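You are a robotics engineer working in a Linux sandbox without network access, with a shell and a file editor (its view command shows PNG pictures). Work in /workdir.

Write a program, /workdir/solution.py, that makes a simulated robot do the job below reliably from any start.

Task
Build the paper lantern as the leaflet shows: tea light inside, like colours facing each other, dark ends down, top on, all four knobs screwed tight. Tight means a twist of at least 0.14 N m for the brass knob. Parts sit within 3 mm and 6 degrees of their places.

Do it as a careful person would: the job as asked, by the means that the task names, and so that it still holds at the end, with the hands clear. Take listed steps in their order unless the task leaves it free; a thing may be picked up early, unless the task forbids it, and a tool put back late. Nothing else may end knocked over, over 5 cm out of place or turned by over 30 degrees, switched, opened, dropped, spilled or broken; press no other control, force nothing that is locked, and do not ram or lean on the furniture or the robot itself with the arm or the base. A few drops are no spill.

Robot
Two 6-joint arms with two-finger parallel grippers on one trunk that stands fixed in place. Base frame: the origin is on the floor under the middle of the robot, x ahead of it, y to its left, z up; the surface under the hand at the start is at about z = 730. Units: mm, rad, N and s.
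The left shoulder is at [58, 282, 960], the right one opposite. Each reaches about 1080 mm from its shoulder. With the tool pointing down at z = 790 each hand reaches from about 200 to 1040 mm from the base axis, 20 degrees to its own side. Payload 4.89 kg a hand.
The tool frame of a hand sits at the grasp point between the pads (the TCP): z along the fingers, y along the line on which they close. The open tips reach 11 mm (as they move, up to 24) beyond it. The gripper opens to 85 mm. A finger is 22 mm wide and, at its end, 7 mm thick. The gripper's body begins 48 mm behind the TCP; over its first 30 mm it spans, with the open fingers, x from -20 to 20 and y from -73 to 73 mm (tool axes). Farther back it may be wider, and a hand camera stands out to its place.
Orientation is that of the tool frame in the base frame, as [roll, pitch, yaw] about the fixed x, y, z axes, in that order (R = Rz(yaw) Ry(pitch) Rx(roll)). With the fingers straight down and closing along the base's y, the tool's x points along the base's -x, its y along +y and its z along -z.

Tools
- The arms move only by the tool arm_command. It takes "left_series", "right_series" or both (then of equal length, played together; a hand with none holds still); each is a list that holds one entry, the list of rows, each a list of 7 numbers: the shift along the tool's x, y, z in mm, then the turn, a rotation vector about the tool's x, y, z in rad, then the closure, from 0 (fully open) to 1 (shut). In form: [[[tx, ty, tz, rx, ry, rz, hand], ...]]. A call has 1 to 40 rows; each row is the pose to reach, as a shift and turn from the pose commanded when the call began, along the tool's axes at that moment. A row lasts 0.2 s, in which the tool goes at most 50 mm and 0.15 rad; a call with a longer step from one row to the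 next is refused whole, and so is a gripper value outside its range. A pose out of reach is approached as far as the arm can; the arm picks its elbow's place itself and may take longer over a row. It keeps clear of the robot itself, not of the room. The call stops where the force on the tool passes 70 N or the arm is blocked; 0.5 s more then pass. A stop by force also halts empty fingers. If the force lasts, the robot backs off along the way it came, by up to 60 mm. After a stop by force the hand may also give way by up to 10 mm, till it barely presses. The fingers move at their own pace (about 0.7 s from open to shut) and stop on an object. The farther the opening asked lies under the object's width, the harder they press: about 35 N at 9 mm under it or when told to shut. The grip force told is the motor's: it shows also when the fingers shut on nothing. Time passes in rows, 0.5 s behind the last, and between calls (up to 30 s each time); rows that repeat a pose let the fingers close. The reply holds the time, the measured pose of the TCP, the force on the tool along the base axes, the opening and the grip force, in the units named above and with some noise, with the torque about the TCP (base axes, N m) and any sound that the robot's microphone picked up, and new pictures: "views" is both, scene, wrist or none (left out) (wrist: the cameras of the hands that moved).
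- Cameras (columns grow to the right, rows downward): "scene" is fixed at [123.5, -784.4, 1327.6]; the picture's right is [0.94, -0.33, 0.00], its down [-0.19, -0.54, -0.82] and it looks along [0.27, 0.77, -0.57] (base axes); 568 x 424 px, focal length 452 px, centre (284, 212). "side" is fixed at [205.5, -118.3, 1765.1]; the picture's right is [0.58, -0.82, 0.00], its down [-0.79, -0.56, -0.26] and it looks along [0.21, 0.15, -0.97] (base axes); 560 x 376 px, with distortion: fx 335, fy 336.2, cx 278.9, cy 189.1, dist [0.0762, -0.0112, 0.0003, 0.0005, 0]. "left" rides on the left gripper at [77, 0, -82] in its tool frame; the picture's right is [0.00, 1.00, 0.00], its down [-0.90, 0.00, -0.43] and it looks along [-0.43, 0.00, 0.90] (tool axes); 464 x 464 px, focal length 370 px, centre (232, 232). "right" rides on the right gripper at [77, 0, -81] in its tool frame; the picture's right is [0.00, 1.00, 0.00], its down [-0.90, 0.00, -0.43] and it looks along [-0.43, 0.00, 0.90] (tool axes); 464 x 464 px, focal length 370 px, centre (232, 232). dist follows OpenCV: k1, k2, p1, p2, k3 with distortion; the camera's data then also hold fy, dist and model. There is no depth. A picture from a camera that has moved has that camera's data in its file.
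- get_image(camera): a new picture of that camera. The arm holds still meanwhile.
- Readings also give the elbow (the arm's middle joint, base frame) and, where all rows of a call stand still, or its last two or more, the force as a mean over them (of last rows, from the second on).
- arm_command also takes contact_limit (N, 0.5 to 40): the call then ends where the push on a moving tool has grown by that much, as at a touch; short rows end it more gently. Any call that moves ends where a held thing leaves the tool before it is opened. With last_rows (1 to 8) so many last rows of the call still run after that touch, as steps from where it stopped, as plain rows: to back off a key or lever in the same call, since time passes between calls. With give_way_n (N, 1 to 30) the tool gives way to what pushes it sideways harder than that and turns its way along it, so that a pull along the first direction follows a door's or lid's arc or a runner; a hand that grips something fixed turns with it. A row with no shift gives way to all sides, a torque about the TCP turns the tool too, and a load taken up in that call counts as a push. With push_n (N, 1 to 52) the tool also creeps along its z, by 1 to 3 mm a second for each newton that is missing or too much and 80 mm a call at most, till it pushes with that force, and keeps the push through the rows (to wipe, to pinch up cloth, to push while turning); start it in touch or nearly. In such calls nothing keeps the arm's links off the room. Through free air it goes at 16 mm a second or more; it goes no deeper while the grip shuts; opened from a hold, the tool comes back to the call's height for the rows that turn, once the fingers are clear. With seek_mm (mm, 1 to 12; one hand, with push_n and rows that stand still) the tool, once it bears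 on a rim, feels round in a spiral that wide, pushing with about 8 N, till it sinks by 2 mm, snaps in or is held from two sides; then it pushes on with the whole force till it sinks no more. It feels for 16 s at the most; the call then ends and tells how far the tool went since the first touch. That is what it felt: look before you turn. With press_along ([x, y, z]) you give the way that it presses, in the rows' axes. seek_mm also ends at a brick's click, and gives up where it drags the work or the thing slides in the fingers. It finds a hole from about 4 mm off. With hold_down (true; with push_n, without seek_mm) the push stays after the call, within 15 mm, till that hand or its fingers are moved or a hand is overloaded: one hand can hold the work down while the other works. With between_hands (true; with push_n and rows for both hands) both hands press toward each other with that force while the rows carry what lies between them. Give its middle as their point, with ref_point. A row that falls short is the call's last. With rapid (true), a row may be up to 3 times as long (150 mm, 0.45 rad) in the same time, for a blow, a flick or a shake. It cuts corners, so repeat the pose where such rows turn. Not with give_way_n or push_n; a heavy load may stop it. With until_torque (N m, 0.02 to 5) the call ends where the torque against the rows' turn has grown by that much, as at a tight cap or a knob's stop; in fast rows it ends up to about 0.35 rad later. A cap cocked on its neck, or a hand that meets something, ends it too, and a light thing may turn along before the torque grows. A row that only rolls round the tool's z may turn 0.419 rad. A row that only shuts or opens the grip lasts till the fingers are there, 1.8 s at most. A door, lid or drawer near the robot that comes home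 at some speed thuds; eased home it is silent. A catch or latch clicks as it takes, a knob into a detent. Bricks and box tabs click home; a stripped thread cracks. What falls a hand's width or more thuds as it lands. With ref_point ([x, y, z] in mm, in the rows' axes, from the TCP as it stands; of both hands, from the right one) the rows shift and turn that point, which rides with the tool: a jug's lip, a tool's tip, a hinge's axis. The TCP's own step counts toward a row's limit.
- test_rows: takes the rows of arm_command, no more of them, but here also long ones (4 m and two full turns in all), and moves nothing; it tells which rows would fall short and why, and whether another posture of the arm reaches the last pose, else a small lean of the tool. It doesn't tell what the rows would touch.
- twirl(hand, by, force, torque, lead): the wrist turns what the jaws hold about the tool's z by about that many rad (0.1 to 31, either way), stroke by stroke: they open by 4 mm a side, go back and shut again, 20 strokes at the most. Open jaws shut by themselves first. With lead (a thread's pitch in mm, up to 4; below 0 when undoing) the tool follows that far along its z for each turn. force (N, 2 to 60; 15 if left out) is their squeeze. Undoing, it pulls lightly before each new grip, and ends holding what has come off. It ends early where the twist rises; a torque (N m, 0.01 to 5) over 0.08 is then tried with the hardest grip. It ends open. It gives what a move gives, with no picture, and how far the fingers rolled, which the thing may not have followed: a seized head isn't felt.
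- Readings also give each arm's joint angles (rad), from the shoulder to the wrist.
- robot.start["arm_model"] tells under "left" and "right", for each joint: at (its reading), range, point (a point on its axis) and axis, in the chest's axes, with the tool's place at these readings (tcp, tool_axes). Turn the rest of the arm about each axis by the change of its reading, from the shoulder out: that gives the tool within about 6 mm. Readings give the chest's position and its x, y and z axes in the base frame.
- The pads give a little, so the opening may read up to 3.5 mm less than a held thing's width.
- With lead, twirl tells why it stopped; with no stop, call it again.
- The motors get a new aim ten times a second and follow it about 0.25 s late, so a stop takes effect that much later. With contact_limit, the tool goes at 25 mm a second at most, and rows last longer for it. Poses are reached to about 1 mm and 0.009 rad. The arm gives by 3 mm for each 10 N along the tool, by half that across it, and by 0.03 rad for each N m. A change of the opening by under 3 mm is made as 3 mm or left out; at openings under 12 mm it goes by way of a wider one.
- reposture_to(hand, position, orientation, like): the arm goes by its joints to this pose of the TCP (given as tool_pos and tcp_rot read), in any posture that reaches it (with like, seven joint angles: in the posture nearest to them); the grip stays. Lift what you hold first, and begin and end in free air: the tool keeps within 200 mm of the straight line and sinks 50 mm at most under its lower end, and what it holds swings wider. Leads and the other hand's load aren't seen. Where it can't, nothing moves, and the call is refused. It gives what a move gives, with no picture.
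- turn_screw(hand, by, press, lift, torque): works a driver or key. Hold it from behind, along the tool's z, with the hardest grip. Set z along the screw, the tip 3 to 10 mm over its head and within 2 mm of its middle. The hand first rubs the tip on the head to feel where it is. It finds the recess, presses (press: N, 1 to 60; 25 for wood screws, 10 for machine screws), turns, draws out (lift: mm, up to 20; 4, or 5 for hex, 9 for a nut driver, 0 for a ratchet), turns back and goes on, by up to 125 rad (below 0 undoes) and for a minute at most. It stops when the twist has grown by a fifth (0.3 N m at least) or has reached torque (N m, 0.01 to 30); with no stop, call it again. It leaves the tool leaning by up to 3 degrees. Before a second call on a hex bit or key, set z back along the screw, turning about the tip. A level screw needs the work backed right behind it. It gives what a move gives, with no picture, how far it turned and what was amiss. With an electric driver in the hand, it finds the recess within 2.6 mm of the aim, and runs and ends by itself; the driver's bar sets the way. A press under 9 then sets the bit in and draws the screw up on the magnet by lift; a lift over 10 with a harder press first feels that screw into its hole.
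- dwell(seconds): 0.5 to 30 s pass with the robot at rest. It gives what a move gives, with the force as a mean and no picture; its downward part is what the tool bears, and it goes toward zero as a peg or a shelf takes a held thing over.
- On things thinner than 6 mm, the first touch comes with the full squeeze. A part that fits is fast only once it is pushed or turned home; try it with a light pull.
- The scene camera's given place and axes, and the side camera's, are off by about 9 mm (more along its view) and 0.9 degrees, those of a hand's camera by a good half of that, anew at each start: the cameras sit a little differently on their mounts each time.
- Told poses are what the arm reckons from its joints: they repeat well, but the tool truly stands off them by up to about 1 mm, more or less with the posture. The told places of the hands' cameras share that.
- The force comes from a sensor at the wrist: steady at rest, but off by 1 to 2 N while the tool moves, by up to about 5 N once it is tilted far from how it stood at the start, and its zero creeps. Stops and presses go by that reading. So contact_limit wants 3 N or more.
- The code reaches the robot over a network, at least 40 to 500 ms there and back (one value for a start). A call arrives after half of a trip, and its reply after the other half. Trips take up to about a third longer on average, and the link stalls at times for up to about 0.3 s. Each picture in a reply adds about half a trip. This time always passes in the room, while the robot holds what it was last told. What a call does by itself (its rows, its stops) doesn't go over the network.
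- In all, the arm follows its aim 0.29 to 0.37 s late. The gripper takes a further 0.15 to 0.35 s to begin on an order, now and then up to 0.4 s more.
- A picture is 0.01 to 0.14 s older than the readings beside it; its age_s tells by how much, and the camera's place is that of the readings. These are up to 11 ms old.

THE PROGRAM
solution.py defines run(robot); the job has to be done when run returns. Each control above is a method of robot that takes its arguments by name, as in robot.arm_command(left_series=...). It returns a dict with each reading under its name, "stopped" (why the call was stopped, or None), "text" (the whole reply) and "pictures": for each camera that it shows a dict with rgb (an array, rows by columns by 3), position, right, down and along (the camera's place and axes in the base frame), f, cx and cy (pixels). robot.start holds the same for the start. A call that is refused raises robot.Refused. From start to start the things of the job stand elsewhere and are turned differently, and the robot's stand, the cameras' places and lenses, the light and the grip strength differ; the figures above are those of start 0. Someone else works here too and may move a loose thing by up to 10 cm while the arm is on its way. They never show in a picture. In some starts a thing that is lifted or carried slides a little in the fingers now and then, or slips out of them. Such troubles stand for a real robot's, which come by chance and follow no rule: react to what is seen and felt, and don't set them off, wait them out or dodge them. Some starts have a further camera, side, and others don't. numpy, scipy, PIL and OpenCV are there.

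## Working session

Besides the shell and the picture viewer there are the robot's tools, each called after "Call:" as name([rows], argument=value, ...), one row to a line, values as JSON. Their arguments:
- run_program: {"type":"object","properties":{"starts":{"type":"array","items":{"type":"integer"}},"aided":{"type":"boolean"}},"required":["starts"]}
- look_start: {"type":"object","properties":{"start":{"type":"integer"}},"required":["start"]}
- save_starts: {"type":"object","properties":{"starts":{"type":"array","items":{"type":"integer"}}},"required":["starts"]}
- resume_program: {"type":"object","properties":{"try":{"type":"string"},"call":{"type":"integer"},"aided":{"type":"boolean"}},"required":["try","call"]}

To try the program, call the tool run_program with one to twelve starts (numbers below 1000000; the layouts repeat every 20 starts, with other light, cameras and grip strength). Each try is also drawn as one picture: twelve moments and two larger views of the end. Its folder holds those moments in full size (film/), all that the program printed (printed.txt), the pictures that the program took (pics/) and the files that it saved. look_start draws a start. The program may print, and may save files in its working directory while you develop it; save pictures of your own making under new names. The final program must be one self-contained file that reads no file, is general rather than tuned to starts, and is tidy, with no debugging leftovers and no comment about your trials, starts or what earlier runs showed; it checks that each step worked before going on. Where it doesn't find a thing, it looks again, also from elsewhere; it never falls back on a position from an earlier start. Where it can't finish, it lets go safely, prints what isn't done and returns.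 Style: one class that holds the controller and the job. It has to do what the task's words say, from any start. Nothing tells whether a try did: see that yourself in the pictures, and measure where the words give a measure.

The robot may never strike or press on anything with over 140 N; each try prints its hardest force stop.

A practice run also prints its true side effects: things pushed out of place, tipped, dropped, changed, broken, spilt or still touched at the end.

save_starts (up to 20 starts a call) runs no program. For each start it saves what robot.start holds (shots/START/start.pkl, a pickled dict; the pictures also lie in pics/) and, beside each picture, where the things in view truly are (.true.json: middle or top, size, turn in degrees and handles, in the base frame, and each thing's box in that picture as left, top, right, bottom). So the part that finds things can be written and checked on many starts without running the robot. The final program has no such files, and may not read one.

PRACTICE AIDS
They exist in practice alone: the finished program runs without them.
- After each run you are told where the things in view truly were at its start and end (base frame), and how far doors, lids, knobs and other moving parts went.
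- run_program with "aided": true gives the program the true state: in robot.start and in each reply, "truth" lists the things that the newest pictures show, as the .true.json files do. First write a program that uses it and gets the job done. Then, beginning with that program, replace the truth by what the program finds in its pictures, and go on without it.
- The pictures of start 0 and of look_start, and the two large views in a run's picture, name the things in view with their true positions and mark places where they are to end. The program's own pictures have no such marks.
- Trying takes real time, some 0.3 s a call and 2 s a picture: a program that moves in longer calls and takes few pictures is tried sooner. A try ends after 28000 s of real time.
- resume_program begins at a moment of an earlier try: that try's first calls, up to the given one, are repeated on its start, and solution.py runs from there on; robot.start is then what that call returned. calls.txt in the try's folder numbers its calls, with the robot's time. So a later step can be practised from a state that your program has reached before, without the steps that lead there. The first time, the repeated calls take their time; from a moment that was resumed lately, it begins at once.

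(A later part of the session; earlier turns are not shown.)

```bash
cd /workdir && sed -n 292,396p src/h_ctl.py
```

```text
        if not any(self.note(shot, TOP) for shot in self.survey(self.lantern[:3, 3] + (170, 0, 0))):
            raise Trouble("the top wasn't found")

    def take_stock(self):
        """Notes the holder and what stands on it and around it."""
        for shot in self.survey(self.beside_lantern()):
            for part in (HOLDER, LIGHT, POST, KNOB):
                self.note(shot, part)
            holders, posts = self.known(HOLDER), self.known(POST)
            if holders and posts:
                if apply(inverse(holders[0].frame), posts[0].frame[:3, 3])[1] < 0:
                    holders[0].frame = holders[0].frame @ spin(z=np.pi)
                return
        raise Trouble("the holder with the posts wasn't found")

    def known(self, part, colour=None):
        things = [thing for thing in self.things if thing.part is part and thing.colour == colour]
        return sorted(things, key=lambda thing: length((thing.frame - self.lantern)[:2, 3]))

    def locate(self, step):
        """A step's part and close pictures of it; it is sought all over if it isn't where it was."""
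        survey = self.survey(self.arm.aim[:3, 3])
        for _ in range(20):
            things = self.known(step.part, step.colour)
            if not things:
                shot = next(survey, None)
                if shot is None:
                    break
                self.note(shot, step.part)
                continue
            head = apply(things[0].frame, (0, 0, step.part.height))
            self.things.remove(things[0])
            try:
                shot = self.look(head, max(head[2] - self.arm.table + 255, 325))
            except Trouble:
                continue
            for thing in self.note(shot, step.part):
                if thing.colour == step.colour and length(thing.frame[:2, 3] - head[:2]) < 25:
                    return thing, [shot]
        raise Trouble(f"no {step.part.name} was found")

    def sight_load(self, shot):
        """Measures how the part sits in the fingers, and how far it has slid down in them."""
        part, frame = self.held.part, shot.tool @ self.held.frame
        if part is PANEL:
            frame = fit([shot], part, frame, [0, 0.3, 0, 0.002, 0, 0.002], 2.5, pivot=part.waist).frame
            eye = apply(inverse(frame), shot.camera[:3, 3])
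            ray = apply(inverse(frame), on_plane(shot, panel_corner(shot, frame), frame[2, 3] + PANEL_HEIGHT)) - eye
            slide = PANEL_HEIGHT - (eye + ray * (-44 - eye[0]) / ray[0])[2]
            frame = frame @ shift(z=-slide * (slide > 2))
        else:
            spread = [0.7, 0.4, 2, 0.005, 0.01 * (part is not LIGHT), 0.005 * (part.period > 0)]
            fits = [fit([shot], part, shift(z=-slide) @ frame, spread, 5.5, pivot=part.waist)
                    for slide in np.arange(0, part.height / 4 + 10, 2.5)]
            frame = max(fits, key=lambda result: result.support + 0.05 * (result is fits[0])).frame
        self.held.frame = inverse(shot.tool) @ frame

    # --------------------------------------------------------------------------------- picking

    def obstacles(self, place, but=None):
        """Points on all that the hand has to keep clear of near a place. The room beyond the parts isn't known."""
        far = max(self.lantern[0, 3] + 150, place[0]) + 45
        beyond = [(far + 0.35 * z, y, self.arm.table + z) for y in range(-600, 601, 20) for z in range(0, 280, 20)]
        points = np.vstack([skin([*self.scenery(but), (shift(), STAND)], 6), beyond])
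        return points[(points[:, 2] > self.ground(place) + 3) & (length(points[:, :2] - place[:2]) < 350)]

    def grasps(self, thing):
        """The ways to take a part, the cheapest first. A knob may also be taken anyhow, like a ball."""
        part, frames = thing.part, [(thing.frame, False)]
        if part is POST:
            frames.append((turned_over(part, thing.frame), False))
        if part is KNOB:
            frames.append((shift(*middle_of(part, thing.frame)) @ shift(z=-part.waist), True))
        lowest = skin(solids_of(part, thing.frame), 200)[:, 2].min() - 3 * (part is KNOB and not stands(thing.frame))
        leans = [0] if part in (PANEL, TOP) else np.arange(-11, 12) * np.pi / 12
        grasps = []
        for (frame, anyhow), roll, lean in product(frames, np.arange(24) * np.pi / 12, leans):
            askew = abs(wrap(roll, part.period)) if part.period else 0
            tool = frame @ spin(z=roll) @ shift(z=part.waist) @ spin(y=np.pi + lean)
            if askew > (0.55 if part is POST and not stands(frame) else 0.01):
                continue
            if tool[2, 2] > -0.62 or abs(hand_yaw(tool)) > self.MAX_YAW:
                continue
            bite = bite_room(tool, part.width, tool[2, 3] - max(lowest, self.ground(tool[:3, 3])))
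            detours = 2 if anyhow or abs(lean) > 0.9 else int(lean != 0)
            cost = 3 * detours + lean ** 2 / 4 + 3 * (1 + tool[2, 2]) + abs(tool[2, 1]) + askew + 0.13 * abs(hand_yaw(tool))
            if bite > 0.5:
                grasps.append(Record(frame=frame @ spin(z=roll), tool=tool, lean=lean, bite=bite, cost=cost,
                                     direct=not detours, rest=None))
        return sorted(grasps, key=lambda grasp: grasp.cost)

    def find_rest(self, part, grasp):
        """Where a part that is taken this way can be put on the holder's board: standing, or else lying."""
        holder = self.known(HOLDER)[0].frame
        tilt = 0 if abs(grasp.lean) < 0.9 else -np.sign(grasp.lean) * np.pi / 2
        under = part.width / 2 if tilt else part.waist
        hand = spin(y=tilt) @ spin(y=np.pi + grasp.lean)
        bite = min(grasp.bite, bite_room(hand, part.width, under))
        if abs(grasp.lean + tilt) > 0.9 or bite < 0.5:
            return None
        back, points = setback(part, bite), self.obstacles(holder[:3, 3], self.target)
        rests = []
        for x, yaw in product((0, -40, 40), np.arange(-2, 3) * np.pi / 4):
            place = upright(*apply(holder, (x, 0, BOARD_HEIGHT + under)), yaw)
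            room = min(clearance(place @ hand @ back, part.width + 18, points),
```

```bash
cd /workdir && cat src/f_hunt.py src/g_plan.py
```

```text
# ------------------------------------------------------------------------ finding a fallen part

def render(shot, table, boxes):
    """For each pixel, the depth of what is known to be there, its number (0 for the table, then the
    boxes) and the axis of the face that shows."""
    eye = shot.camera[:3, 3]
    pixels = np.stack(np.indices(shot.rgb.shape[:2])[::-1], -1)
    rays = np.dstack([(pixels - shot.centre) / shot.f, np.ones(pixels.shape[:2])]) @ shot.camera[:3, :3].T
    depth = (table - eye[2]) / np.minimum(rays[..., 2], -1e-3)
    number, face = np.zeros((2, *depth.shape), np.float32)
    for k, (frame, bounds) in enumerate(boxes, 1):
        corners = project(shot, apply(frame, list(product(*bounds.T))))[:, ::-1].clip(0, depth.shape).astype(int)
        area = tuple(slice(low, high + 1) for low, high in zip(corners.min(0), corners.max(0)))
        ends = (bounds - apply(inverse(frame), eye))[:, None, None] / (rays[area] @ frame[:3, :3] + 1e-9)
        enter, leave = ends.min(0).max(-1), ends.max(0).min(-1)
        hit = (enter < leave) & (leave > 0) & (enter < depth[area])
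        depth[area][hit], number[area][hit], face[area][hit] = enter[hit], k, ends.min(0).argmax(-1)[hit]
    return depth, number, face


def evidence(shot, table, solids):
    """What a picture shows besides the known solids: its other edges, and how strange each pixel of a
    plain surface looks, from -1 to 1."""
    boxes = [(frame, bounds) for frame, blocks in [*shot.screens, *solids] for bounds in blocks]
    depth, number, face = render(shot, table, boxes)
    seams = cv2.morphologyEx(3 * number + face, cv2.MORPH_GRADIENT, np.ones((6, 6))) > 0
    edges = edge_directions(shot.image, 0.05) * ~seams
    light = shot.image[..., 0] + 15
    hue = shot.image[..., 1:] / light[..., None]
    grain = cv2.GaussianBlur(np.abs(edges), (0, 0), 2)
    strange = np.zeros(light.shape)
    for k in np.unique(number).astype(int):
        own = (number == k) & ~seams
        if own.any() and (k == 0 or 30 < np.ptp(boxes[k - 1][1], axis=0)[:2].min() < 300):
            usual = np.median(hue[own & (hue[..., 0] <= np.median(hue[own][:, 0]))], axis=0)
            signs = [(length(hue[own] - usual) - 0.12) / 0.15, (grain[own] - 0.2) / 0.2,
                     (light[own] / np.percentile(light[own], 80) - 1.15) / 0.2]
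            strange[own] = 2 * np.max(signs, axis=0).clip(0, 1) - 1
    return Record(shot=shot, depth=np.float32(depth), maps=np.float32(np.dstack([strange, edges.real, edges.imag])))


def read_off(view, maps, local):
    """The maps' values at points in the camera's frame; zero where a known thing hides them."""
    pixels = np.float32(view.shot.centre + view.shot.f * local[..., :2] / local[..., 2:])
    values = cv2.remap(np.dstack([maps, view.depth]), pixels, None, cv2.INTER_NEAREST)
    return np.moveaxis(values[..., :3], 2, 0) * (local[..., 2] < values[..., 3] + 3)


def facets(part, count=90):
    """About count points on a part's blocks, with outward normals as long as each one's share of the surface."""
    sizes = np.ptp(part.solids[0][1], axis=1)
    area, rows = 2 * np.sum(sizes * np.roll(sizes, 1, axis=1)), []
    for (low, high), axis, side in product(part.solids[0][1], range(3), (0, 1)):
        counts = np.where(np.arange(3) == axis, 1, np.ceil((high - low) * np.sqrt(count / area))).astype(int)
        shares = (np.indices(counts).reshape(3, -1).T + 0.5) / counts
        shares[:, axis] = side
        normal = np.eye(3)[axis] * (2 * side - 1) * np.prod((high - low) / counts) / (high - low)[axis] / area
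        rows.append(np.hstack([low + shares * (high - low), np.tile(normal, (len(shares), 1))]))
    return np.vstack(rows)


def likelihood(views, part, frames, blur):
    """How well each of many poses of a part covers what is strange and runs along the other edges."""
    faces = facets(part)
    rows = np.float32(np.vstack([faces, part.edges[::len(part.edges) // 70 + 1]]))
    total = 0
    for view in views:
        local = np.float32(inverse(view.shot.camera) @ frames)[:, :3].swapaxes(1, 2)
        points, ways = rows[:, :3] @ local[:, :3] + local[:, 3:], rows[:, 3:] @ local[:, :3]
        strange, real, imaginary = read_off(view, cv2.GaussianBlur(view.maps, (0, 0), blur), points)
        facing = np.maximum(-np.einsum("nki,nki->nk", ways, points) / points[..., 2], 0)
        u, v = (ways[..., k] - points[..., k] * ways[..., 2] / points[..., 2] for k in (0, 1))
        along = (real * (v * v - u * u) - imaginary * 2 * u * v) / (u * u + v * v + 1e-3)
        total += 4 * (facing * strange)[:, :len(faces)].sum(1) + np.hypot(1, blur / 1.5) * along[:, len(faces):].mean(1)
    return total / len(views)


def likely_poses(views, part, table, near, radius):
    """Unlike poses in which a part may lie near a place, the likeliest first: a swarm climbs the likelihood."""
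    random, middle = np.random.default_rng(0), shift(z=part.height / 2)
    corners = apply(inverse(middle), skin(part.solids, 200))
    levers = np.array([length(np.delete(corners, k, axis=1)).max() for k in range(3)])

    def stirred(frames, size):
        steps = random.normal(0, size, (len(frames), 6)) * (random.random((len(frames), 6)) < 0.6)
        frames = frames.copy()
        frames[:, :3, :3] = frames[:, :3, :3] @ Rotation.from_rotvec(steps[:, 3:] / levers).as_matrix()
        frames[:, :3, 3] += steps[:, :3]
        frames[:, 2, 3] = np.maximum(frames[:, 2, 3], table - np.min(frames[:, 2, :3] @ corners.T, axis=1))
        return frames

    def unlike(frames, scores, cell, count):
        order = np.argsort(-scores)
        cells = np.round(np.hstack([frames[order, :3, 3], np.abs(frames[order, :3, 2]) * 36]) / cell)
        return order[np.sort(np.unique(cells, axis=0, return_index=True)[1])[:count]]

    grid = np.vstack([level_grid(near, radius, 8, table + z) for z in range(4, 190, 8)])
    odds = np.exp(8 * np.mean([read_off(view, cv2.blur(view.maps, (9, 9)), apply(inverse(view.shot.camera), grid))[0]
                               for view in views], axis=0)).ravel()
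    frames = np.tile(np.eye(4), (12000, 1, 1))
    frames[:, :3, 3] = random.choice(grid.reshape(-1, 3), len(frames), p=odds / odds.sum())
    quaternions = random.normal(size=(len(frames), 4))
    quaternions[::4, :2] = 0  # every fourth pose starts upright
    frames[:, :3, :3] = Rotation.from_quat(quaternions).as_matrix()
    frames = stirred(frames, levers.max() / 4)
    for blur, count, rounds in ((6, 1500, 15), (4, 600, 20), (2.5, 250, 30), (1.2, 100, 40)):
        scores = likelihood(views, part, frames @ inverse(middle), blur)
        kept = unlike(frames, scores, 12, count)
        frames, scores = frames[kept], scores[kept]
        for _ in range(rounds):
            tried = stirred(frames, 1.3 * blur)
            rated = likelihood(views, part, tried @ inverse(middle), blur)
            frames[rated > scores], scores = tried[rated > scores], np.maximum(rated, scores)
    return frames[unlike(frames, scores, 6, 10)] @ inverse(middle)


def paleness(shot, frame, screens):
    """How much paler a picture shows a panel toward its head, weighted by how much of it shows."""
    side = 1.3 * np.sign(apply(inverse(frame), shot.camera[:3, 3])[1])
    face = np.array([(x, side, z) for x in range(-38, 39, 4) for z in range(6, 99, 4)])
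    face = face[visible(shot, apply(frame, face), screens)]
    if len(face) < 20:
        return 0.0
    red, green, _ = sample(shot.rgb, project(shot, apply(frame, face))).T
    facing = abs(frame[:3, 1] @ unit(shot.camera[:3, 3] - frame[:3, 3]))
    return facing * np.sum((face[:, 2] - face[:, 2].mean()) * green / (red + 1)) / 1000


def head_first(shots, part, frame, screens):
    """The pose or the one turned over, whichever puts the part's head where the pictures show it."""
    def signs(frame):
        if part is PANEL:
            return sum(paleness(shot, frame, screens) for shot in shots)
        return -sum(dark_foot(shot, part, frame) for shot in shots) if part is LIGHT else frame[2, 2]

    return frame if part is TOP else max(frame, turned_over(part, frame), key=signs)


def find_fallen(shots, part, table, near, radius, solids):
    """The fit of a part that lies anyhow among the known solids."""
    def refined(frame):
        return fit(shots, part, frame, [3, 3, 3, 0.06, 0.06, 0.15 * (part.period > 0)], 8, solids, part.height / 2)

    def merit(result):
        return likelihood(views, part, result.frame[None], 1.2)[0] + 2 * result.support

    views = [evidence(shot, table, solids) for shot in shots]
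    fits = sorted(map(refined, likely_poses(views, part, table, near, radius)), key=merit)[-3:]
    best = max([*fits, *(refined(result.frame) for result in fits)], key=merit)
    best.frame, best.merit = head_first(shots, part, best.frame, solids), merit(best)
    return best


def find_again(shots, part, frame, screens):
    """The pose of a large thing that may have been moved on the table; the old one if it doesn't show."""
    shot = max(shots, key=lambda shot: len(edges_in_view(shot, part, frame)))
    hits = search(shot, part, frame[2, 3], frame[:3, 3], 120, yaw_of(frame), 0.5, 2)
    fits = [fit(shots, part, guess, [3, 3, 0, 0, 0, 0.04], 5.5, screens) for guess in [frame, *(h.frame for h in hits)]]
    best = max(fits, key=lambda result: result.count)
    return best.frame if best.support > 0.55 and best.count > 150 else frame


def table_front(shot, lantern):
    """The x of the table's front edge: the first long line before the lantern. It is nearer if none shows."""
    grid = level_grid(lantern[:2, 3] - (200, 0), 90, 2, lantern[2, 3])
    strength = cv2.dilate(edge_field(shot, grid).real.copy(), np.ones((1, 5))).mean(axis=0)
    lines = grid[0, :-5][strength[:-5] > 0.6, 0]
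    return lines.max() if len(lines) else grid[0, -1, 0]


# ------------------------------------------------------------------------------ ways to take parts

MAX_YAW = 2.4
SPARE = 18.0
PINCH_OPENING, TIPPING_OPENING = PANEL.width + SPARE, 40.0


def within_wrist(tool):
    return tool[2, 2] < -0.6 and abs(hand_yaw(tool)) < MAX_YAW


def strain(tool):
    """The cost of a tool pose for being far from straight down with the camera on the robot's side."""
    return 3 * (1 + tool[2, 2]) + abs(tool[2, 1]) + 0.13 * abs(hand_yaw(tool))


def grasps(part, frame, ground):
    """Ways to take a part across its waist. A knob may also be taken anyhow, like a ball."""
    variants = [(frame, 0, False)]
    if part is POST:
        variants.append((turned_over(part, frame), 0, False))
    if part is KNOB:
        variants += [(shift(*middle_of(part, frame)) @ shift(z=-part.waist), aside, True) for aside in (0, -4, 4)]
    floor = max(ground, skin(solids_of(part, frame), 200)[:, 2].min() - 3 * (part is KNOB and not stands(frame)))
    rolls = np.arange(24) * np.pi / 12
    askew = np.abs(wrap(rolls, part.period)) if part.period else np.zeros(24)
    usable = askew < (0.55 if part is POST and not stands(frame) else 0.01)
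    leans = [0] if part in (PANEL, TOP) else np.arange(-11, 12) * np.pi / 12
    for (place, aside, anyhow), (roll, skew), lean in product(variants, zip(rolls[usable], askew[usable]), leans):
        tool = place @ spin(z=roll) @ shift(aside, 0, part.waist) @ spin(y=np.pi + lean)
        if within_wrist(tool):
            room = bite_room(tool, part.width, tool[2, 3] - floor)
            detours = 2 if anyhow or abs(lean) > 0.9 else int(lean != 0)
            cost = strain(tool) + 3 * detours + lean ** 2 / 4 + skew + abs(aside) / 8
            for bite in [room] * (room > 0.5) + [2.0] * (room > 4 and part in (POST, KNOB)):
                yield Record(frame=place @ spin(z=roll), waist=tool, tool=tool @ setback(part, bite), bite=bite,
                             lean=lean, direct=not detours, cost=cost + 1.5 * (bite < room))


def pinches(frame, ground):
    """Ways to pinch an edge of a fallen panel. Where the hand can't get in line with the panel, one finger
    goes under the edge and the panel turns with the fingers as they close."""
    corners = np.vstack([list(product(*bounds.T)) for bounds in hand_blocks(PINCH_OPENING)])
    for (k, edge), along, tilt, lean, turn, depth in product(enumerate(panel_edges(frame)), (0, -28, 28),
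                                                             (0, -0.3, 0.3, -0.6, 0.6), (0, -0.4, 0.4), (0, np.pi), (24, 12)):
        hinge = edge @ shift(along) @ spin(x=tilt)
        tool = hinge @ shift(0, -7 * tilt, 0) @ spin(y=lean) @ shift(z=tip_depth(PINCH_OPENING) - depth) @ spin(z=turn) @ spin(y=np.pi)
        if within_wrist(tool) and depth * abs(tilt) < 8 and apply(tool, corners)[:, 2].min() > ground:
            cost = strain(tool) + 2 * abs(tilt) + abs(lean) + abs(along) / 80 - depth / 24 + 0.3 * min(k, 4 - k)
            yield Record(frame=hinge @ shift(-along) @ inverse(edge) @ frame, tool=tool, direct=False, cost=cost)


def regrasp(held):
    """For a panel with this pose in the tool's frame: the tool's pose over the edge on which the panel
    can stand, and its next pose there, which is on the middle of the head, or at a corner nearer to it."""
    edges = panel_edges(held)
    up = next(k for k in (0, 1, 3, 2) if edges[k][2, 2] < -0.65)
    top = shift(z=PANEL_SPANS[up % 2])
    if up == 0:
        return top @ inverse(edges[0]), shift(z=PANEL.grip) @ spin(y=np.pi), True
    side = 1 if up == 3 else -1
    corner = top @ shift(side * PANEL_SPANS[1 - up % 2] / 2) @ spin(y=side * np.pi / 4)
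    return top @ inverse(edges[up]), corner @ shift(z=-14) @ spin(y=np.pi), False


def presses(part, frame, opening):
    """Tool poses in which the finger tips touch a part from above, the best first."""
    points, found = skin(solids_of(part, frame), 4), []
    spots = product((0, -22, 22), (0, -26, 26)) if part is PANEL else product([0], (0, -35, 35) if part is POST else [0])
    for (x, z), yaw, lean in product(spots, np.arange(-9, 10) * np.pi / 12, (0, -0.45, 0.45)):
        heel = hand_down(*apply(frame, (x, 0, part.height / 2 + z)), yaw, lean)
        tips = apply(heel, [(0, side * (opening / 2 + 3.5), 0) for side in (-1, 1)])
        rises = [points[length(points[:, :2] - tip[:2]) < 5, 2].max(initial=-np.inf) - tip[2] for tip in tips]
        if min(rises) > -np.inf:
            tool = shift(z=max(rises)) @ heel @ shift(FINGER_HALF_WIDTH * np.sign(lean), 0, -tip_depth(opening))
            found.append((strain(tool) + np.ptp(rises) / 10 + np.hypot(x, z) / 40 + abs(lean), len(found), tool))
    return [tool for _, _, tool in sorted(found)]


def tipping(span, side):
    """Tool poses that tip up a flat panel and bring the fingers round its edge; they are given in a frame at
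    the foot of a wall that the panel touches, with x pointing away from the wall. Also the panel's pose then.

    The narrow side of one finger lifts the edge by friction, pushing a little all the while. The other
    finger, now lower, takes the edge over, raises it, and turns its pad to it."""
    half, tip = TIPPING_OPENING / 2, tip_depth(TIPPING_OPENING)

    def hand(x, y, z, yaw, roll, contact):
        return shift(x, side * y, z) @ spin(z=-side * yaw) @ spin(x=-side * roll) @ spin(y=np.pi) @ shift(*contact)

    first, second = (-FINGER_HALF_WIDTH, side * (half + 4.5), -tip), (-FINGER_HALF_WIDTH, -side * half, 14 - tip)
    heights = np.arange(0, 0.34 * span, 2.0)
    yielded = 1.5 + np.interp(heights, (0, 12, 36), (0, FEED1 * 12, FEED1 * 12 + FEED2 * 24))
    poses = [hand(np.sqrt(span ** 2 - z ** 2) - way, -half, z, YAW0 if z < 12 else 0.07, np.clip((z - ROLL0) / 60, 0, 0.33), first)
             for z, way in zip(heights, yielded)]

    def raised(angle, y, yaw, roll):
        return hand(span * np.cos(angle) - yielded[-1] - 0.5, y, span * np.sin(angle), yaw, roll, second)

    start = np.arcsin(heights[-1] / span)
    poses += [raised(angle, half + 2, -0.07, 0.33 + 0.25 * (angle - start)) for angle in np.linspace(start, 0.8, 9)]
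    poses += [raised(0.8 + 0.15 * share, (half + 2) * (1 - share), share * np.pi / 2, 0.45 + 0.15 * min(1, 4 * share))
              for share in np.linspace(0.1, 1, 10)]
    edge = shift(-yielded[-1]) @ spin(y=0.45) @ spin(z=-side * np.pi / 2) @ shift(z=span)
    poses += [edge @ shift(0, -side * (half - 1), z) @ spin(y=np.pi) for z in (6, -2, -10)]
    return poses, edge


FEED1, FEED2, YAW0, ROLL0 = 0.3, 0.2, 0.07, 0.0


def slide_ways(frame, solids, front, back):
    """The ways in which a panel can be slid over the table from its pose, avoiding the solids as far as it can.
    Gives a function that tells the cost of the way to a level pose (x along the panel) and the way's moves."""
    cell, turns, middle = 5.0, 12, middle_of(PANEL, frame)
    level = frame[:3, 2] if abs(frame[2, 2]) < abs(frame[2, 0]) else np.cross(frame[:3, 0], (0, 0, 1))
    start = upright(*middle[:2], 0, np.arctan2(level[1], level[0]))
    grid = level_grid(middle, 420, cell, 0)
    blocked = np.float32((grid[..., 0] < front - 18) | (grid[..., 0] > back))
    for place, bounds in [(place, bounds) for place, blocks in solids for bounds in blocks]:
        corners = apply(place, list(product(*bounds.T)))
        outline = cv2.convexHull(np.int32((corners[:, :2] - grid[0, 0, :2]) / cell * 16))
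        tall = np.ptp(corners[:, 2]) > 60
        blocked = np.maximum(blocked, cv2.fillConvexPoly(0 * blocked, outline, 8 if tall else 1, shift=4))
    costs = []
    for k in range(turns):
        beyond = np.abs(apply(spin(z=-yaw_of(start) - k * np.pi / turns), level_grid((0, 0), 90, cell, 0))[..., :2])
        beyond = np.max(beyond - np.divide(PANEL_SPANS, 2), axis=-1)
        costs.append(1 + cv2.filter2D(blocked, -1, np.float32(np.exp(-np.maximum(beyond + 4, 0) / 3))).clip(0))
    costs, nodes = np.array(costs), np.arange(turns * blocked.size).reshape(turns, *blocked.shape)
    costs[:, [0, -1]] = costs[:, :, [0, -1]] = 1e6
    steps = [(0, 0, 1), (0, 1, 0), (0, 1, 1), (0, 1, -1), (1, 0, 0)]
    weights = [(costs + np.roll(costs, step, (0, 1, 2))) / 2 * cell * length(np.multiply(step, (3, 1, 1))) for step in steps]
    ends = np.tile(nodes.ravel(), len(steps)), np.ravel([np.roll(nodes, step, (0, 1, 2)) for step in steps])
    origin = nodes[0, len(grid) // 2, len(grid) // 2]
    totals, before = dijkstra(sparse.csr_matrix((np.ravel(weights), ends)), False, origin, True)

    def way_to(goal):
        column, row = np.round((goal[:2, 3] - grid[0, 0, :2]) / cell).astype(int).clip(0, len(grid) - 1)
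        chain = [nodes[round((yaw_of(goal) - yaw_of(start)) * turns / np.pi) % turns, row, column]]
        while chain[-1] != origin:
            chain.append(before[chain[-1]])
        ks, rows, columns = np.unravel_index(chain[::-1], nodes.shape)
        yaws = np.unwrap([*(yaw_of(start) + ks[:-1] * np.pi / turns), yaw_of(goal)], period=np.pi)
        places = [*grid[rows[:-1], columns[:-1], :2], goal[:2, 3]]
        yaws += wrap(yaws[0] - yaw_of(start), np.pi) + yaw_of(start) - yaws[0]
        return totals[chain[0]], [upright(*place, 0, yaw) @ inverse(start) for place, yaw in zip(places, yaws)]

    return way_to
```

```bash
cd /workdir && cat src/d_vision.py src/e_things.py
```

```text
# -------------------------------------------------------------------------------------- vision

# Brightness and two colour differences; colour counts more, since shadows hardly change it.
OPPONENT = np.array([[0.3, 0.5, 0.2], [1.2, -1.2, 0.0], [0.45, 0.45, -0.9]], np.float32)


def camera_pose(picture):
    frame = shift(*picture["position"])
    axes = np.column_stack([picture["right"], picture["down"], picture["along"]])
    frame[:3, :3] = Rotation.from_matrix(axes).as_matrix()
    return frame


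def make_shot(picture, tool, opening, mount):
    """A hand camera's picture with its pose and the blocks of the fingers in front of it."""
    rgb = np.asarray(picture["rgb"], np.float32)
    return Record(rgb=rgb, image=cv2.GaussianBlur(rgb @ OPPONENT.T, (0, 0), 0.6), tool=tool, camera=tool @ mount,
                  f=picture["f"], centre=np.array([picture["cx"], picture["cy"]]) - 0.5,
                  screens=[(tool, finger_blocks(opening))])


def project(shot, points):
    local = apply(inverse(shot.camera), points)
    return shot.centre + shot.f * local[..., :2] / np.maximum(local[..., 2:], 1.0)


def on_plane(shot, pixels, z):
    """Where the rays through these pixels meet the level plane at height z."""
    flat = (np.asarray(pixels, float) - shot.centre) / shot.f
    rays = np.concatenate([flat, np.ones_like(flat[..., :1])], -1) @ shot.camera[:3, :3].T
    eye = shot.camera[:3, 3]
    return eye + rays * (z - eye[2]) / np.minimum(rays[..., 2:], -1e-3)


def sample(image, pixels):
    grid = np.asarray(pixels, np.float32)
    flat = grid.reshape(-1, grid.shape[-2], 2)
    values = cv2.remap(image, flat, None, cv2.INTER_LINEAR, borderMode=cv2.BORDER_REPLICATE)
    return values.reshape(grid.shape[:-1] + image.shape[2:])


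def hidden(eye, points, screens):
    """Which points have a block between them and the eye."""
    result = np.zeros(len(points), bool)
    for frame, blocks in screens:
        into = inverse(frame)
        start = apply(into, eye)
        rays = apply(into, points) - start
        reach = 1 - 0.3 / length(rays)
        rays[np.abs(rays) < 1e-9] = 1e-9
        a, b = (blocks[:, :1] + 0.1 - start) / rays, (blocks[:, 1:] - 0.1 - start) / rays
        enter, leave = np.minimum(a, b).max(2), np.maximum(a, b).min(2)
        result |= np.any((enter < leave) & (enter < reach) & (leave > 0), axis=0)
    return result


def visible(shot, points, screens=(), border=4):
    """Which points lie in the picture with no block between them and the camera."""
    pixels = project(shot, points)
    size = np.array(shot.rgb.shape[1::-1])
    seen = np.all((pixels > border) & (pixels < size - 1 - border), axis=1)
    seen &= apply(inverse(shot.camera), points)[:, 2] > 20
    return seen & ~hidden(shot.camera[:3, 3], points, [*shot.screens, *screens])


def outline(shot, frame, hull, step=4.0):
    """Points, about step pixels apart, on the outline of a convex shape, in the shape's frame."""
    pixels = project(shot, apply(frame, hull)).astype(np.float32)
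    order = cv2.convexHull(pixels, returnPoints=False).ravel()
    order = np.append(order, order[0])
    run = np.concatenate([[0], np.cumsum(length(np.diff(pixels[order], axis=0)))])
    places = np.linspace(0, run[-1], int(np.clip(run[-1] / step, 16, 120)), endpoint=False)
    side = np.clip(np.searchsorted(run, places, "right") - 1, 0, len(order) - 2)
    part = (places - run[side]) / np.maximum(run[side + 1] - run[side], 1e-6)
    a, b = hull[order[side]], hull[order[side + 1]]
    return np.hstack([a + part[:, None] * (b - a), unit(b - a)])


def edges_in_view(shot, part, frame, screens=()):
    """The part's sharp edges and the outline of its convex pieces, where nothing hides them."""
    rims = [outline(shot, frame, hull) for hull in part.hulls]
    shapes = [project(shot, apply(frame, rim[:, :3])).astype(np.float32) for rim in rims]
    for k, (rim, shape) in enumerate(zip(rims, shapes)):
        others = shapes[:k] + shapes[k + 1:]
        rims[k] = rim[[all(cv2.pointPolygonTest(other, pixel, False) < 0 for other in others)
                       for pixel in shape.tolist()]]
    edges = np.vstack([part.edges, *rims])
    return edges[visible(shot, apply(frame, edges[:, :3]), [*solids_of(part, frame), *screens])]


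def match_edges(shot, part, frame, reach, screens=()):
    """For each model edge point in view, the picture edge that lies within reach pixels of it."""
    edges = edges_in_view(shot, part, frame, screens)
    points = apply(frame, edges[:, :3])
    pixels = project(shot, points)
    along = unit(project(shot, points + 0.2 * edges[:, 3:] @ frame[:3, :3].T) - pixels)
    across = along[:, ::-1] * (1, -1)
    if not len(edges):
        return Record(points=points, pixels=pixels, across=across, weight=np.zeros(0), offset=np.zeros(0))
    steps = np.arange(-np.ceil(reach) - 1.5, np.ceil(reach) + 1.6, 0.5)
    line = pixels[:, None] + steps[None, :, None] * across[:, None]
    profile = sum(sample(shot.image, line + k * along[:, None]) for k in (-1.2, 0, 1.2)) / 3
    slope = length(profile[:, 2:] - profile[:, :-2]) / (profile[:, :, 0].mean(1, keepdims=True) + 25)
    left, middle, right = slope[:, :-2], slope[:, 1:-1], slope[:, 2:]
    places = steps[2:-2] + 0.25 * (right - left) / np.maximum(2 * middle - left - right, 1e-6)
    strength = np.where((middle >= left) & (middle > right), middle, 0)
    best = np.argmax(np.sqrt(strength) * np.exp(-np.minimum(places / reach, 9) ** 2), axis=1)
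    rows = np.arange(len(edges))
    weight = np.clip((strength[rows, best] - 0.02) / 0.04, 0, 1)
    offset = np.where(weight > 0, places[rows, best], 0)
    return Record(points=edges[:, :3], pixels=pixels + offset[:, None] * across, across=across,
                  weight=weight, offset=offset)


def misfit(shot, frame, match):
    return np.sum((project(shot, apply(frame, match.points)) - match.pixels) * match.across, axis=1)


def adjust(scene, spread, reach=6.0):
    """Fits parameters to the pictures' edges, by reweighted least squares from coarse to fine.

    scene(values) lists (shot, part, frame, screens); spread is each value's expected size.
    Gives the values, the share of the model's edges that were met, their number and the covariance.
    """
    spread = np.asarray(spread, float)
    values = np.zeros(len(spread))
    normal = np.eye(len(spread))
    reaches = [r for r in (12.0, 8.0, 5.5, 3.5) if r <= reach * 1.1] + [2.5, 1.8, 1.5]
    for now in reaches:
        matches = [match_edges(*view[:3], now, view[3]) for view in scene(values * spread)]
        weight = np.concatenate([match.weight for match in matches])

        def errors(at):
            return np.concatenate([misfit(view[0], view[2], match)
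                                   for view, match in zip(scene(at * spread), matches)])

        error = errors(values)
        slopes = np.column_stack([(errors(values + 1e-3 * way) - error) / 1e-3 for way in np.eye(len(spread))])
        step = np.zeros(len(spread))
        for width in (now, now / 2, now / 3, now / 4):
            trust = weight / (1 + ((error + slopes @ step) / width) ** 2) ** 2
            normal = slopes.T @ (slopes * trust[:, None]) + np.eye(len(spread))
            step = -np.linalg.solve(normal, slopes.T @ (trust * error) + values)
        values += step
    met = np.sum(weight * (np.abs(errors(values)) < 0.9))
    return Record(values=values * spread, support=met / max(len(weight), 1), count=met,
                  sigma=np.sqrt(np.diag(np.linalg.inv(normal))) * spread)


def fit(shots, part, frame, spread, reach=6.0, screens=(), pivot=0.0):
    """Refines a part's pose. spread says how far it may be off along its own axes, and about them
    at the height pivot."""
    spread = np.asarray(spread, float)
    free = np.flatnonzero(spread)

    def moved(values):
        change = np.zeros(6)
        change[free] = values
        return frame @ shift(z=pivot) @ pose(change[:3], change[3:]) @ shift(z=-pivot)

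    result = adjust(lambda values: [(shot, part, moved(values), screens) for shot in shots], spread[free], reach)
    result.frame = moved(result.values)
    return result


def level_grid(middle, half, cell, z):
    """Points of a square level grid, as rows (y) by columns (x) by 3."""
    steps = np.arange(-round(half / cell), round(half / cell) + 1) * cell
    x, y = np.meshgrid(middle[0] + steps, middle[1] + steps)
    return np.stack([x, y, np.full_like(x, z)], -1)


def edge_directions(image, faint):
    """Edge strength (0 to 1) and doubled direction of the slope, as complex numbers."""
    scale = 8 * (cv2.blur(image[..., 0], (7, 7)) + 25)[..., None]
    slope = cv2.Sobel(image, cv2.CV_32F, 1, 0) / scale + 1j * cv2.Sobel(image, cv2.CV_32F, 0, 1) / scale
    field = (slope ** 2).sum(-1)
    return (field / (np.abs(field) + faint ** 2)).astype(np.complex64)


def edge_field(shot, grid):
    """The edge directions of the picture laid on a grid."""
    pixels = project(shot, grid)
    inside = np.all((pixels > 2) & (pixels < np.array(shot.rgb.shape[1::-1]) - 3), axis=-1)
    return edge_directions(cv2.GaussianBlur(sample(shot.image, pixels), (0, 0), 0.6), 0.035) * inside


def search(shot, part, z, middle, radius, yaw=0.0, swing=np.pi, count=4):
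    """The likeliest level poses of a part at height z, within radius of middle and swing of yaw."""
    size = length(part.marks[:, :2]).max()
    cell = max(length(shot.camera[:3, 3] - (*middle[:2], z + part.marks[:, 2].max())) / shot.f, size / 70, 0.5)
    heights = np.round(part.marks[:, 2] / 2) * 2
    levels = np.unique(heights)
    grid = level_grid(middle, radius + size + 3 * cell, cell, z)
    shape = (fft.next_fast_len(len(grid)),) * 2
    spectra = [fft.fft2(edge_field(shot, grid + (0, 0, level)), shape) for level in levels]
    swing = min(swing, part.period / 2)
    turns = max(1, int(np.ceil(swing * size / cell)))
    best, best_yaw = np.full(grid.shape[:2], -1.0), np.zeros(grid.shape[:2])
    for angle in yaw + (2 * np.arange(turns) + 1 - turns) * swing / turns:
        turn = spin(z=angle)
        cells = np.round(apply(turn, part.marks[:, :3])[:, :2] / cell).astype(int)
        ways = apply(turn, part.marks[:, 3:])
        normals = -(ways[:, 0] + 1j * ways[:, 1]) ** 2
        total = 0
        for level, spectrum in zip(levels, spectra):
            on = heights == level
            stamp = np.zeros(shape, np.complex64)
            np.add.at(stamp, (cells[on, 1], cells[on, 0]), normals[on])
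            total = total + spectrum * fft.fft2(stamp).conj()
        score = fft.ifft2(total).real[:len(grid), :len(grid)] / len(cells)
        best_yaw[score > best] = angle
        best = np.maximum(best, score)
    best[length(grid[..., :2] - middle[:2]) > radius] = -1
    found = []
    while len(found) < count and best.max() > 0.12:
        at = np.unravel_index(best.argmax(), best.shape)
        found.append(Record(frame=upright(*grid[at], best_yaw[at]), score=best[at]))
        best[length(grid - grid[at]) < max(3 * cell, size / 12)] = -1
    return found


def find(shot, part, z, middle, radius, yaw=0.0, swing=np.pi, screens=(), count=4):
    """Searches for a part that stands level at height z and fits it; the best candidates first."""
    fits = [fit([shot], part, hit.frame, [3, 3, 0.3, 0, 0, 0.05 * (part.period > 0)], 3.5, screens)
            for hit in search(shot, part, z, middle, radius, yaw, swing, count)]
    return sorted(fits, key=lambda result: -result.count)


def find_base(shot, middle, radius, yaw=0.0, swing=np.pi):
    """The base as a camera that isn't calibrated yet sees it: at another height, and tilted."""
    spread = [3, 3, 6, 0.015, 0.015, 0.05]
    fits = [fit([shot], BASE, hit.frame, spread, 5.5)
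            for rise in (-12, 0, 12) for hit in search(shot, BASE, TABLE_HEIGHT + rise, middle, radius, yaw, swing, 2)]
    best = max(fits, key=lambda result: result.count, default=None)
    best = best and fit([shot], BASE, best.frame, spread, 3.5)
    return best.frame if best and best.support > 0.7 and best.count > 150 else None


def recast(shot, mount_fix):
    return Record(**{**vars(shot), "camera": shot.camera @ mount_fix})


def solve_mount(shots, frames):
    """The camera's true place on its mount, from the base's apparent poses in several shots.
    Gives the correction to the camera's pose, the base's pose and each shot's support."""
    relative = [inverse(shot.camera) @ frame for shot, frame in zip(shots, frames)]
    start = upright(*np.median([frame[:3, 3] for frame in frames], axis=0), yaw_of(frames[0]))

    def unpack(values):
        return pose(values[:3], values[3:6]), start @ upright(*values[6:])

    def errors(values):
        fix, base = unpack(values)
        gaps = [inverse(base) @ shot.camera @ fix @ seen for shot, seen in zip(shots, relative)]
        return np.concatenate([*(np.append(gap[:3, 3], 150 * turn_of(gap)) for gap in gaps),
                               values[:3] / 20, values[3:6] * 20])

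    rough = least_squares(errors, np.zeros(10), loss="soft_l1", f_scale=0.5).x

    def scene(values):
        fix, base = unpack(rough + values)
        return [(recast(shot, fix), BASE, base, ()) for shot in shots]

    fix, base = unpack(rough + adjust(scene, [3, 3, 3, 0.01, 0.01, 0.01, 3, 3, 3, 0.01], 3.5).values)
    return fix, base, [support(recast(shot, fix), BASE, base) for shot in shots]


def support(shot, part, frame, screens=()):
    """The share of a part's edges in view that the picture shows where they should be."""
    match = match_edges(shot, part, frame, 1.5, screens)
    return np.sum(match.weight * (np.abs(match.offset) < 1.0)) / max(len(match.weight), 1)



# ------------------------------------------------------------------------- recognising the parts

def brass_spots(shot, z):
    """Where, at height z, the picture shows patches of brass with the size and shape of a knob."""
    rgb = cv2.GaussianBlur(shot.rgb, (0, 0), 0.8)
    grey = rgb[np.ptp(rgb, axis=2) < 0.25 * rgb.max(axis=2)]
    red, green, blue = np.moveaxis(rgb / unit(np.median(grey, axis=0)), 2, 0)
    light = red + green + blue + 20
    yellow = (np.minimum(red, green) - blue) / light
    rows, columns = np.indices(light.shape)
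    _, _, stats, seeds = cv2.connectedComponentsWithStats((yellow > 0.16).astype(np.uint8))
    spots = []
    for seed, area in zip(seeds[1:], stats[1:, cv2.CC_STAT_AREA]):
        size = KNOB.width * shot.f / apply(inverse(shot.camera), on_plane(shot, seed, z))[2]
        if not 0.08 < area / size ** 2 < 1.6:
            continue
        away = np.hypot(columns - seed[0], rows - seed[1]) / size
        ring = (away > 0.9) & (away < 1.3)
        metal = (yellow > np.median(yellow[ring]) / 2 + 0.1) | (light > 1.45 * np.median(light[ring]))
        metal = cv2.morphologyEx((metal & (away < 1.1)).astype(np.uint8), cv2.MORPH_CLOSE, np.ones((3, 3)))
        contours = cv2.findContours(metal, cv2.RETR_EXTERNAL, cv2.CHAIN_APPROX_SIMPLE)[0]
        if contours:
            middle, sides, _ = cv2.minAreaRect(max(contours, key=lambda c: cv2.pointPolygonTest(c, seed, True)))
            spot = on_plane(shot, middle, z)
            if min(sides) > 0.6 * size and max(sides) < 1.6 * size and all(length(spot - s) > 8 for s in spots):
                spots.append(spot)
    return spots


def crossing(shots, points):
    """The point that is nearest to the rays from each shot's camera through its point."""
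    eyes = [shot.camera[:3, 3] for shot in shots]
    across = [np.eye(3) - np.outer(way, way) for way in unit(np.subtract(points, eyes))]
    pull = 1e-3 * np.eye(3)
    return np.linalg.solve(sum(across) + pull, sum(a @ eye for a, eye in zip(across, eyes)) + pull @ points[0])


def flute_score(shot, frame):
    """How well the grain of a picture runs along the flutes of a knob in this pose."""
    outward, _, ways, points = np.moveaxis((frame @ KNOB.flutes)[:, :3], 2, 0)
    facing = np.sum(outward * unit(shot.camera[:3, 3] - points), axis=1)
    pixels = project(shot, points)
    along = unit(project(shot, points + 0.2 * ways) - pixels)
    over, down = ((sample(shot.image, pixels + way) - sample(shot.image, pixels - way))[:, 0] ** 2
                  for way in (along[:, ::-1] * (1, -1), along))
    faint = (0.025 * (sample(shot.image, pixels)[:, 0] + 25)) ** 2
    return np.sum((facing > 0.4) * facing * (over - down) / (over + down + faint)) / (0.25 * len(points))


def dark_foot(shot, part, frame):
    """How much more the middle of a part's foot shows something dark than that of its head: a bore, a flame."""
    patch, score = level_grid((0, 0), part.width / 7, 1, 0).reshape(-1, 3), 0.0
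    for end, sign in ((frame, 1), (turned_over(part, frame), -1)):
        if end[:3, 2] @ unit(shot.camera[:3, 3] - end[:3, 3]) < -0.25:
            shades = sample(shot.image, project(shot, apply(end, patch)))[:, 0]
            score += sign * (part.shade - shades.min() / np.percentile(shades, 75))
    return score


def knob_pose(shots, middle, screens):
    """The pose of the knob that several close pictures show near middle, on whichever face it rests."""
    def likeness(frame, bore=0):
        return np.mean([flute_score(shot, frame) + bore * dark_foot(shot, KNOB, frame) for shot in shots])

    spots = [min(brass_spots(shot, middle[2]), key=lambda spot: length(spot - middle), default=None) for shot in shots]
    seen = [(shot, spot) for shot, spot in zip(shots, spots) if spot is not None and length(spot - middle) < 20]
    if len(seen) > 1:
        middle = crossing(*zip(*seen))
    frames = [shift(*middle) @ spin(y=tilt) @ shift(z=-KNOB.waist) for tilt in (0, np.pi)]
    for tilt in KNOB.resting_tilts:
        turned = [shift(*middle) @ spin(z=k * np.pi / 24) @ spin(y=tilt) @ shift(z=-KNOB.waist) for k in range(48)]
        turned.sort(key=lambda frame: -likeness(frame))
        frames += [turned[0], next(frame for frame in turned if frame[:2, 2] @ turned[0][:2, 2] < 0)]
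    fits = [settle(shots, KNOB, frame, screens) for frame in frames]
    return max(fits, key=lambda result: result.support + likeness(result.frame, 1)).frame


def colour_at(shot, points, screens=()):
    """The median colour of those of the points that are in view."""
    seen = points[visible(shot, points, screens)]
    return np.median(sample(shot.rgb, project(shot, seen)), axis=0) if len(seen) else np.full(3, np.nan)


def panel_tint(shot, frame, screens):
    """How much greener than blue a panel's face is: more for orange than for pink."""
    side = 1.3 * np.sign(apply(inverse(frame), shot.camera[:3, 3])[1])
    face = [(x, side, z) for x in range(-36, 37, 6) for z in range(50, 99, 6)]
    red, green, blue = colour_at(shot, apply(frame, face), screens)
    return (green - blue) / red


def panel_corner(shot, frame):
    """The pixel at which the bright head of a held panel ends, on the camera's side."""
    places = np.arange(-60, -30, 0.1)
    line = project(shot, apply(frame, [[(x, y, PANEL_HEIGHT) for x in places] for y in (-0.4, 0, 0.4)]))
    light = cv2.GaussianBlur(sample(shot.image, line)[..., 0].mean(0)[None], (0, 0), 2)[0]
    return line[1, 5 + np.argmax(light[10:] - light[:-10])]


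def along_ray(shot, part, frame, rise):
    """The pose that is higher by rise, and in which the part's head stays in its place in the picture."""
    ray = apply(frame, (0, 0, part.height)) - shot.camera[:3, 3]
    return shift(*(ray * rise / ray[2])) @ frame


def settle(shots, part, frame, screens=()):
    """Fits a loose part that stands or lies about as in frame."""
    if part is KNOB and not stands(frame):
        return fit(shots, part, frame, [1, 1, 1, 0.06, 0.04, 0], 3.5, screens, part.waist)
    if not stands(frame):
        return fit(shots, part, frame, [2, 2, 2, 0.04, 0.04, 0.1 * (part.period > 0)], 5.5, screens, part.height / 2)
    if part.name == PANEL.name:
        rack = [(frame, np.array([block(55, 20, 0, RACK_HEIGHT - BOARD_HEIGHT)]))]
        return fit(shots, part, frame, [2, 2, 0.1, 0.02, 0, 0.03], 5.5, [*rack, *screens], part.height)
    return fit(shots, part, frame, [3, 3, 1, 0, 0, 0.05 * (part.period > 0)], 8, screens)


def examine(shots, part, frame, screens=()):
    """A loose part's pose from several pictures, given how it looked in the first one."""
    rises = (0, BOARD_HEIGHT, -BOARD_HEIGHT) if stands(frame) and part is not PANEL else (0,)
    fits = [settle(shots, part, along_ray(shots[0], part, frame, rise), screens) for rise in rises]
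    return max(fits, key=lambda result: result.support + 0.1 * (result is fits[0]))
```

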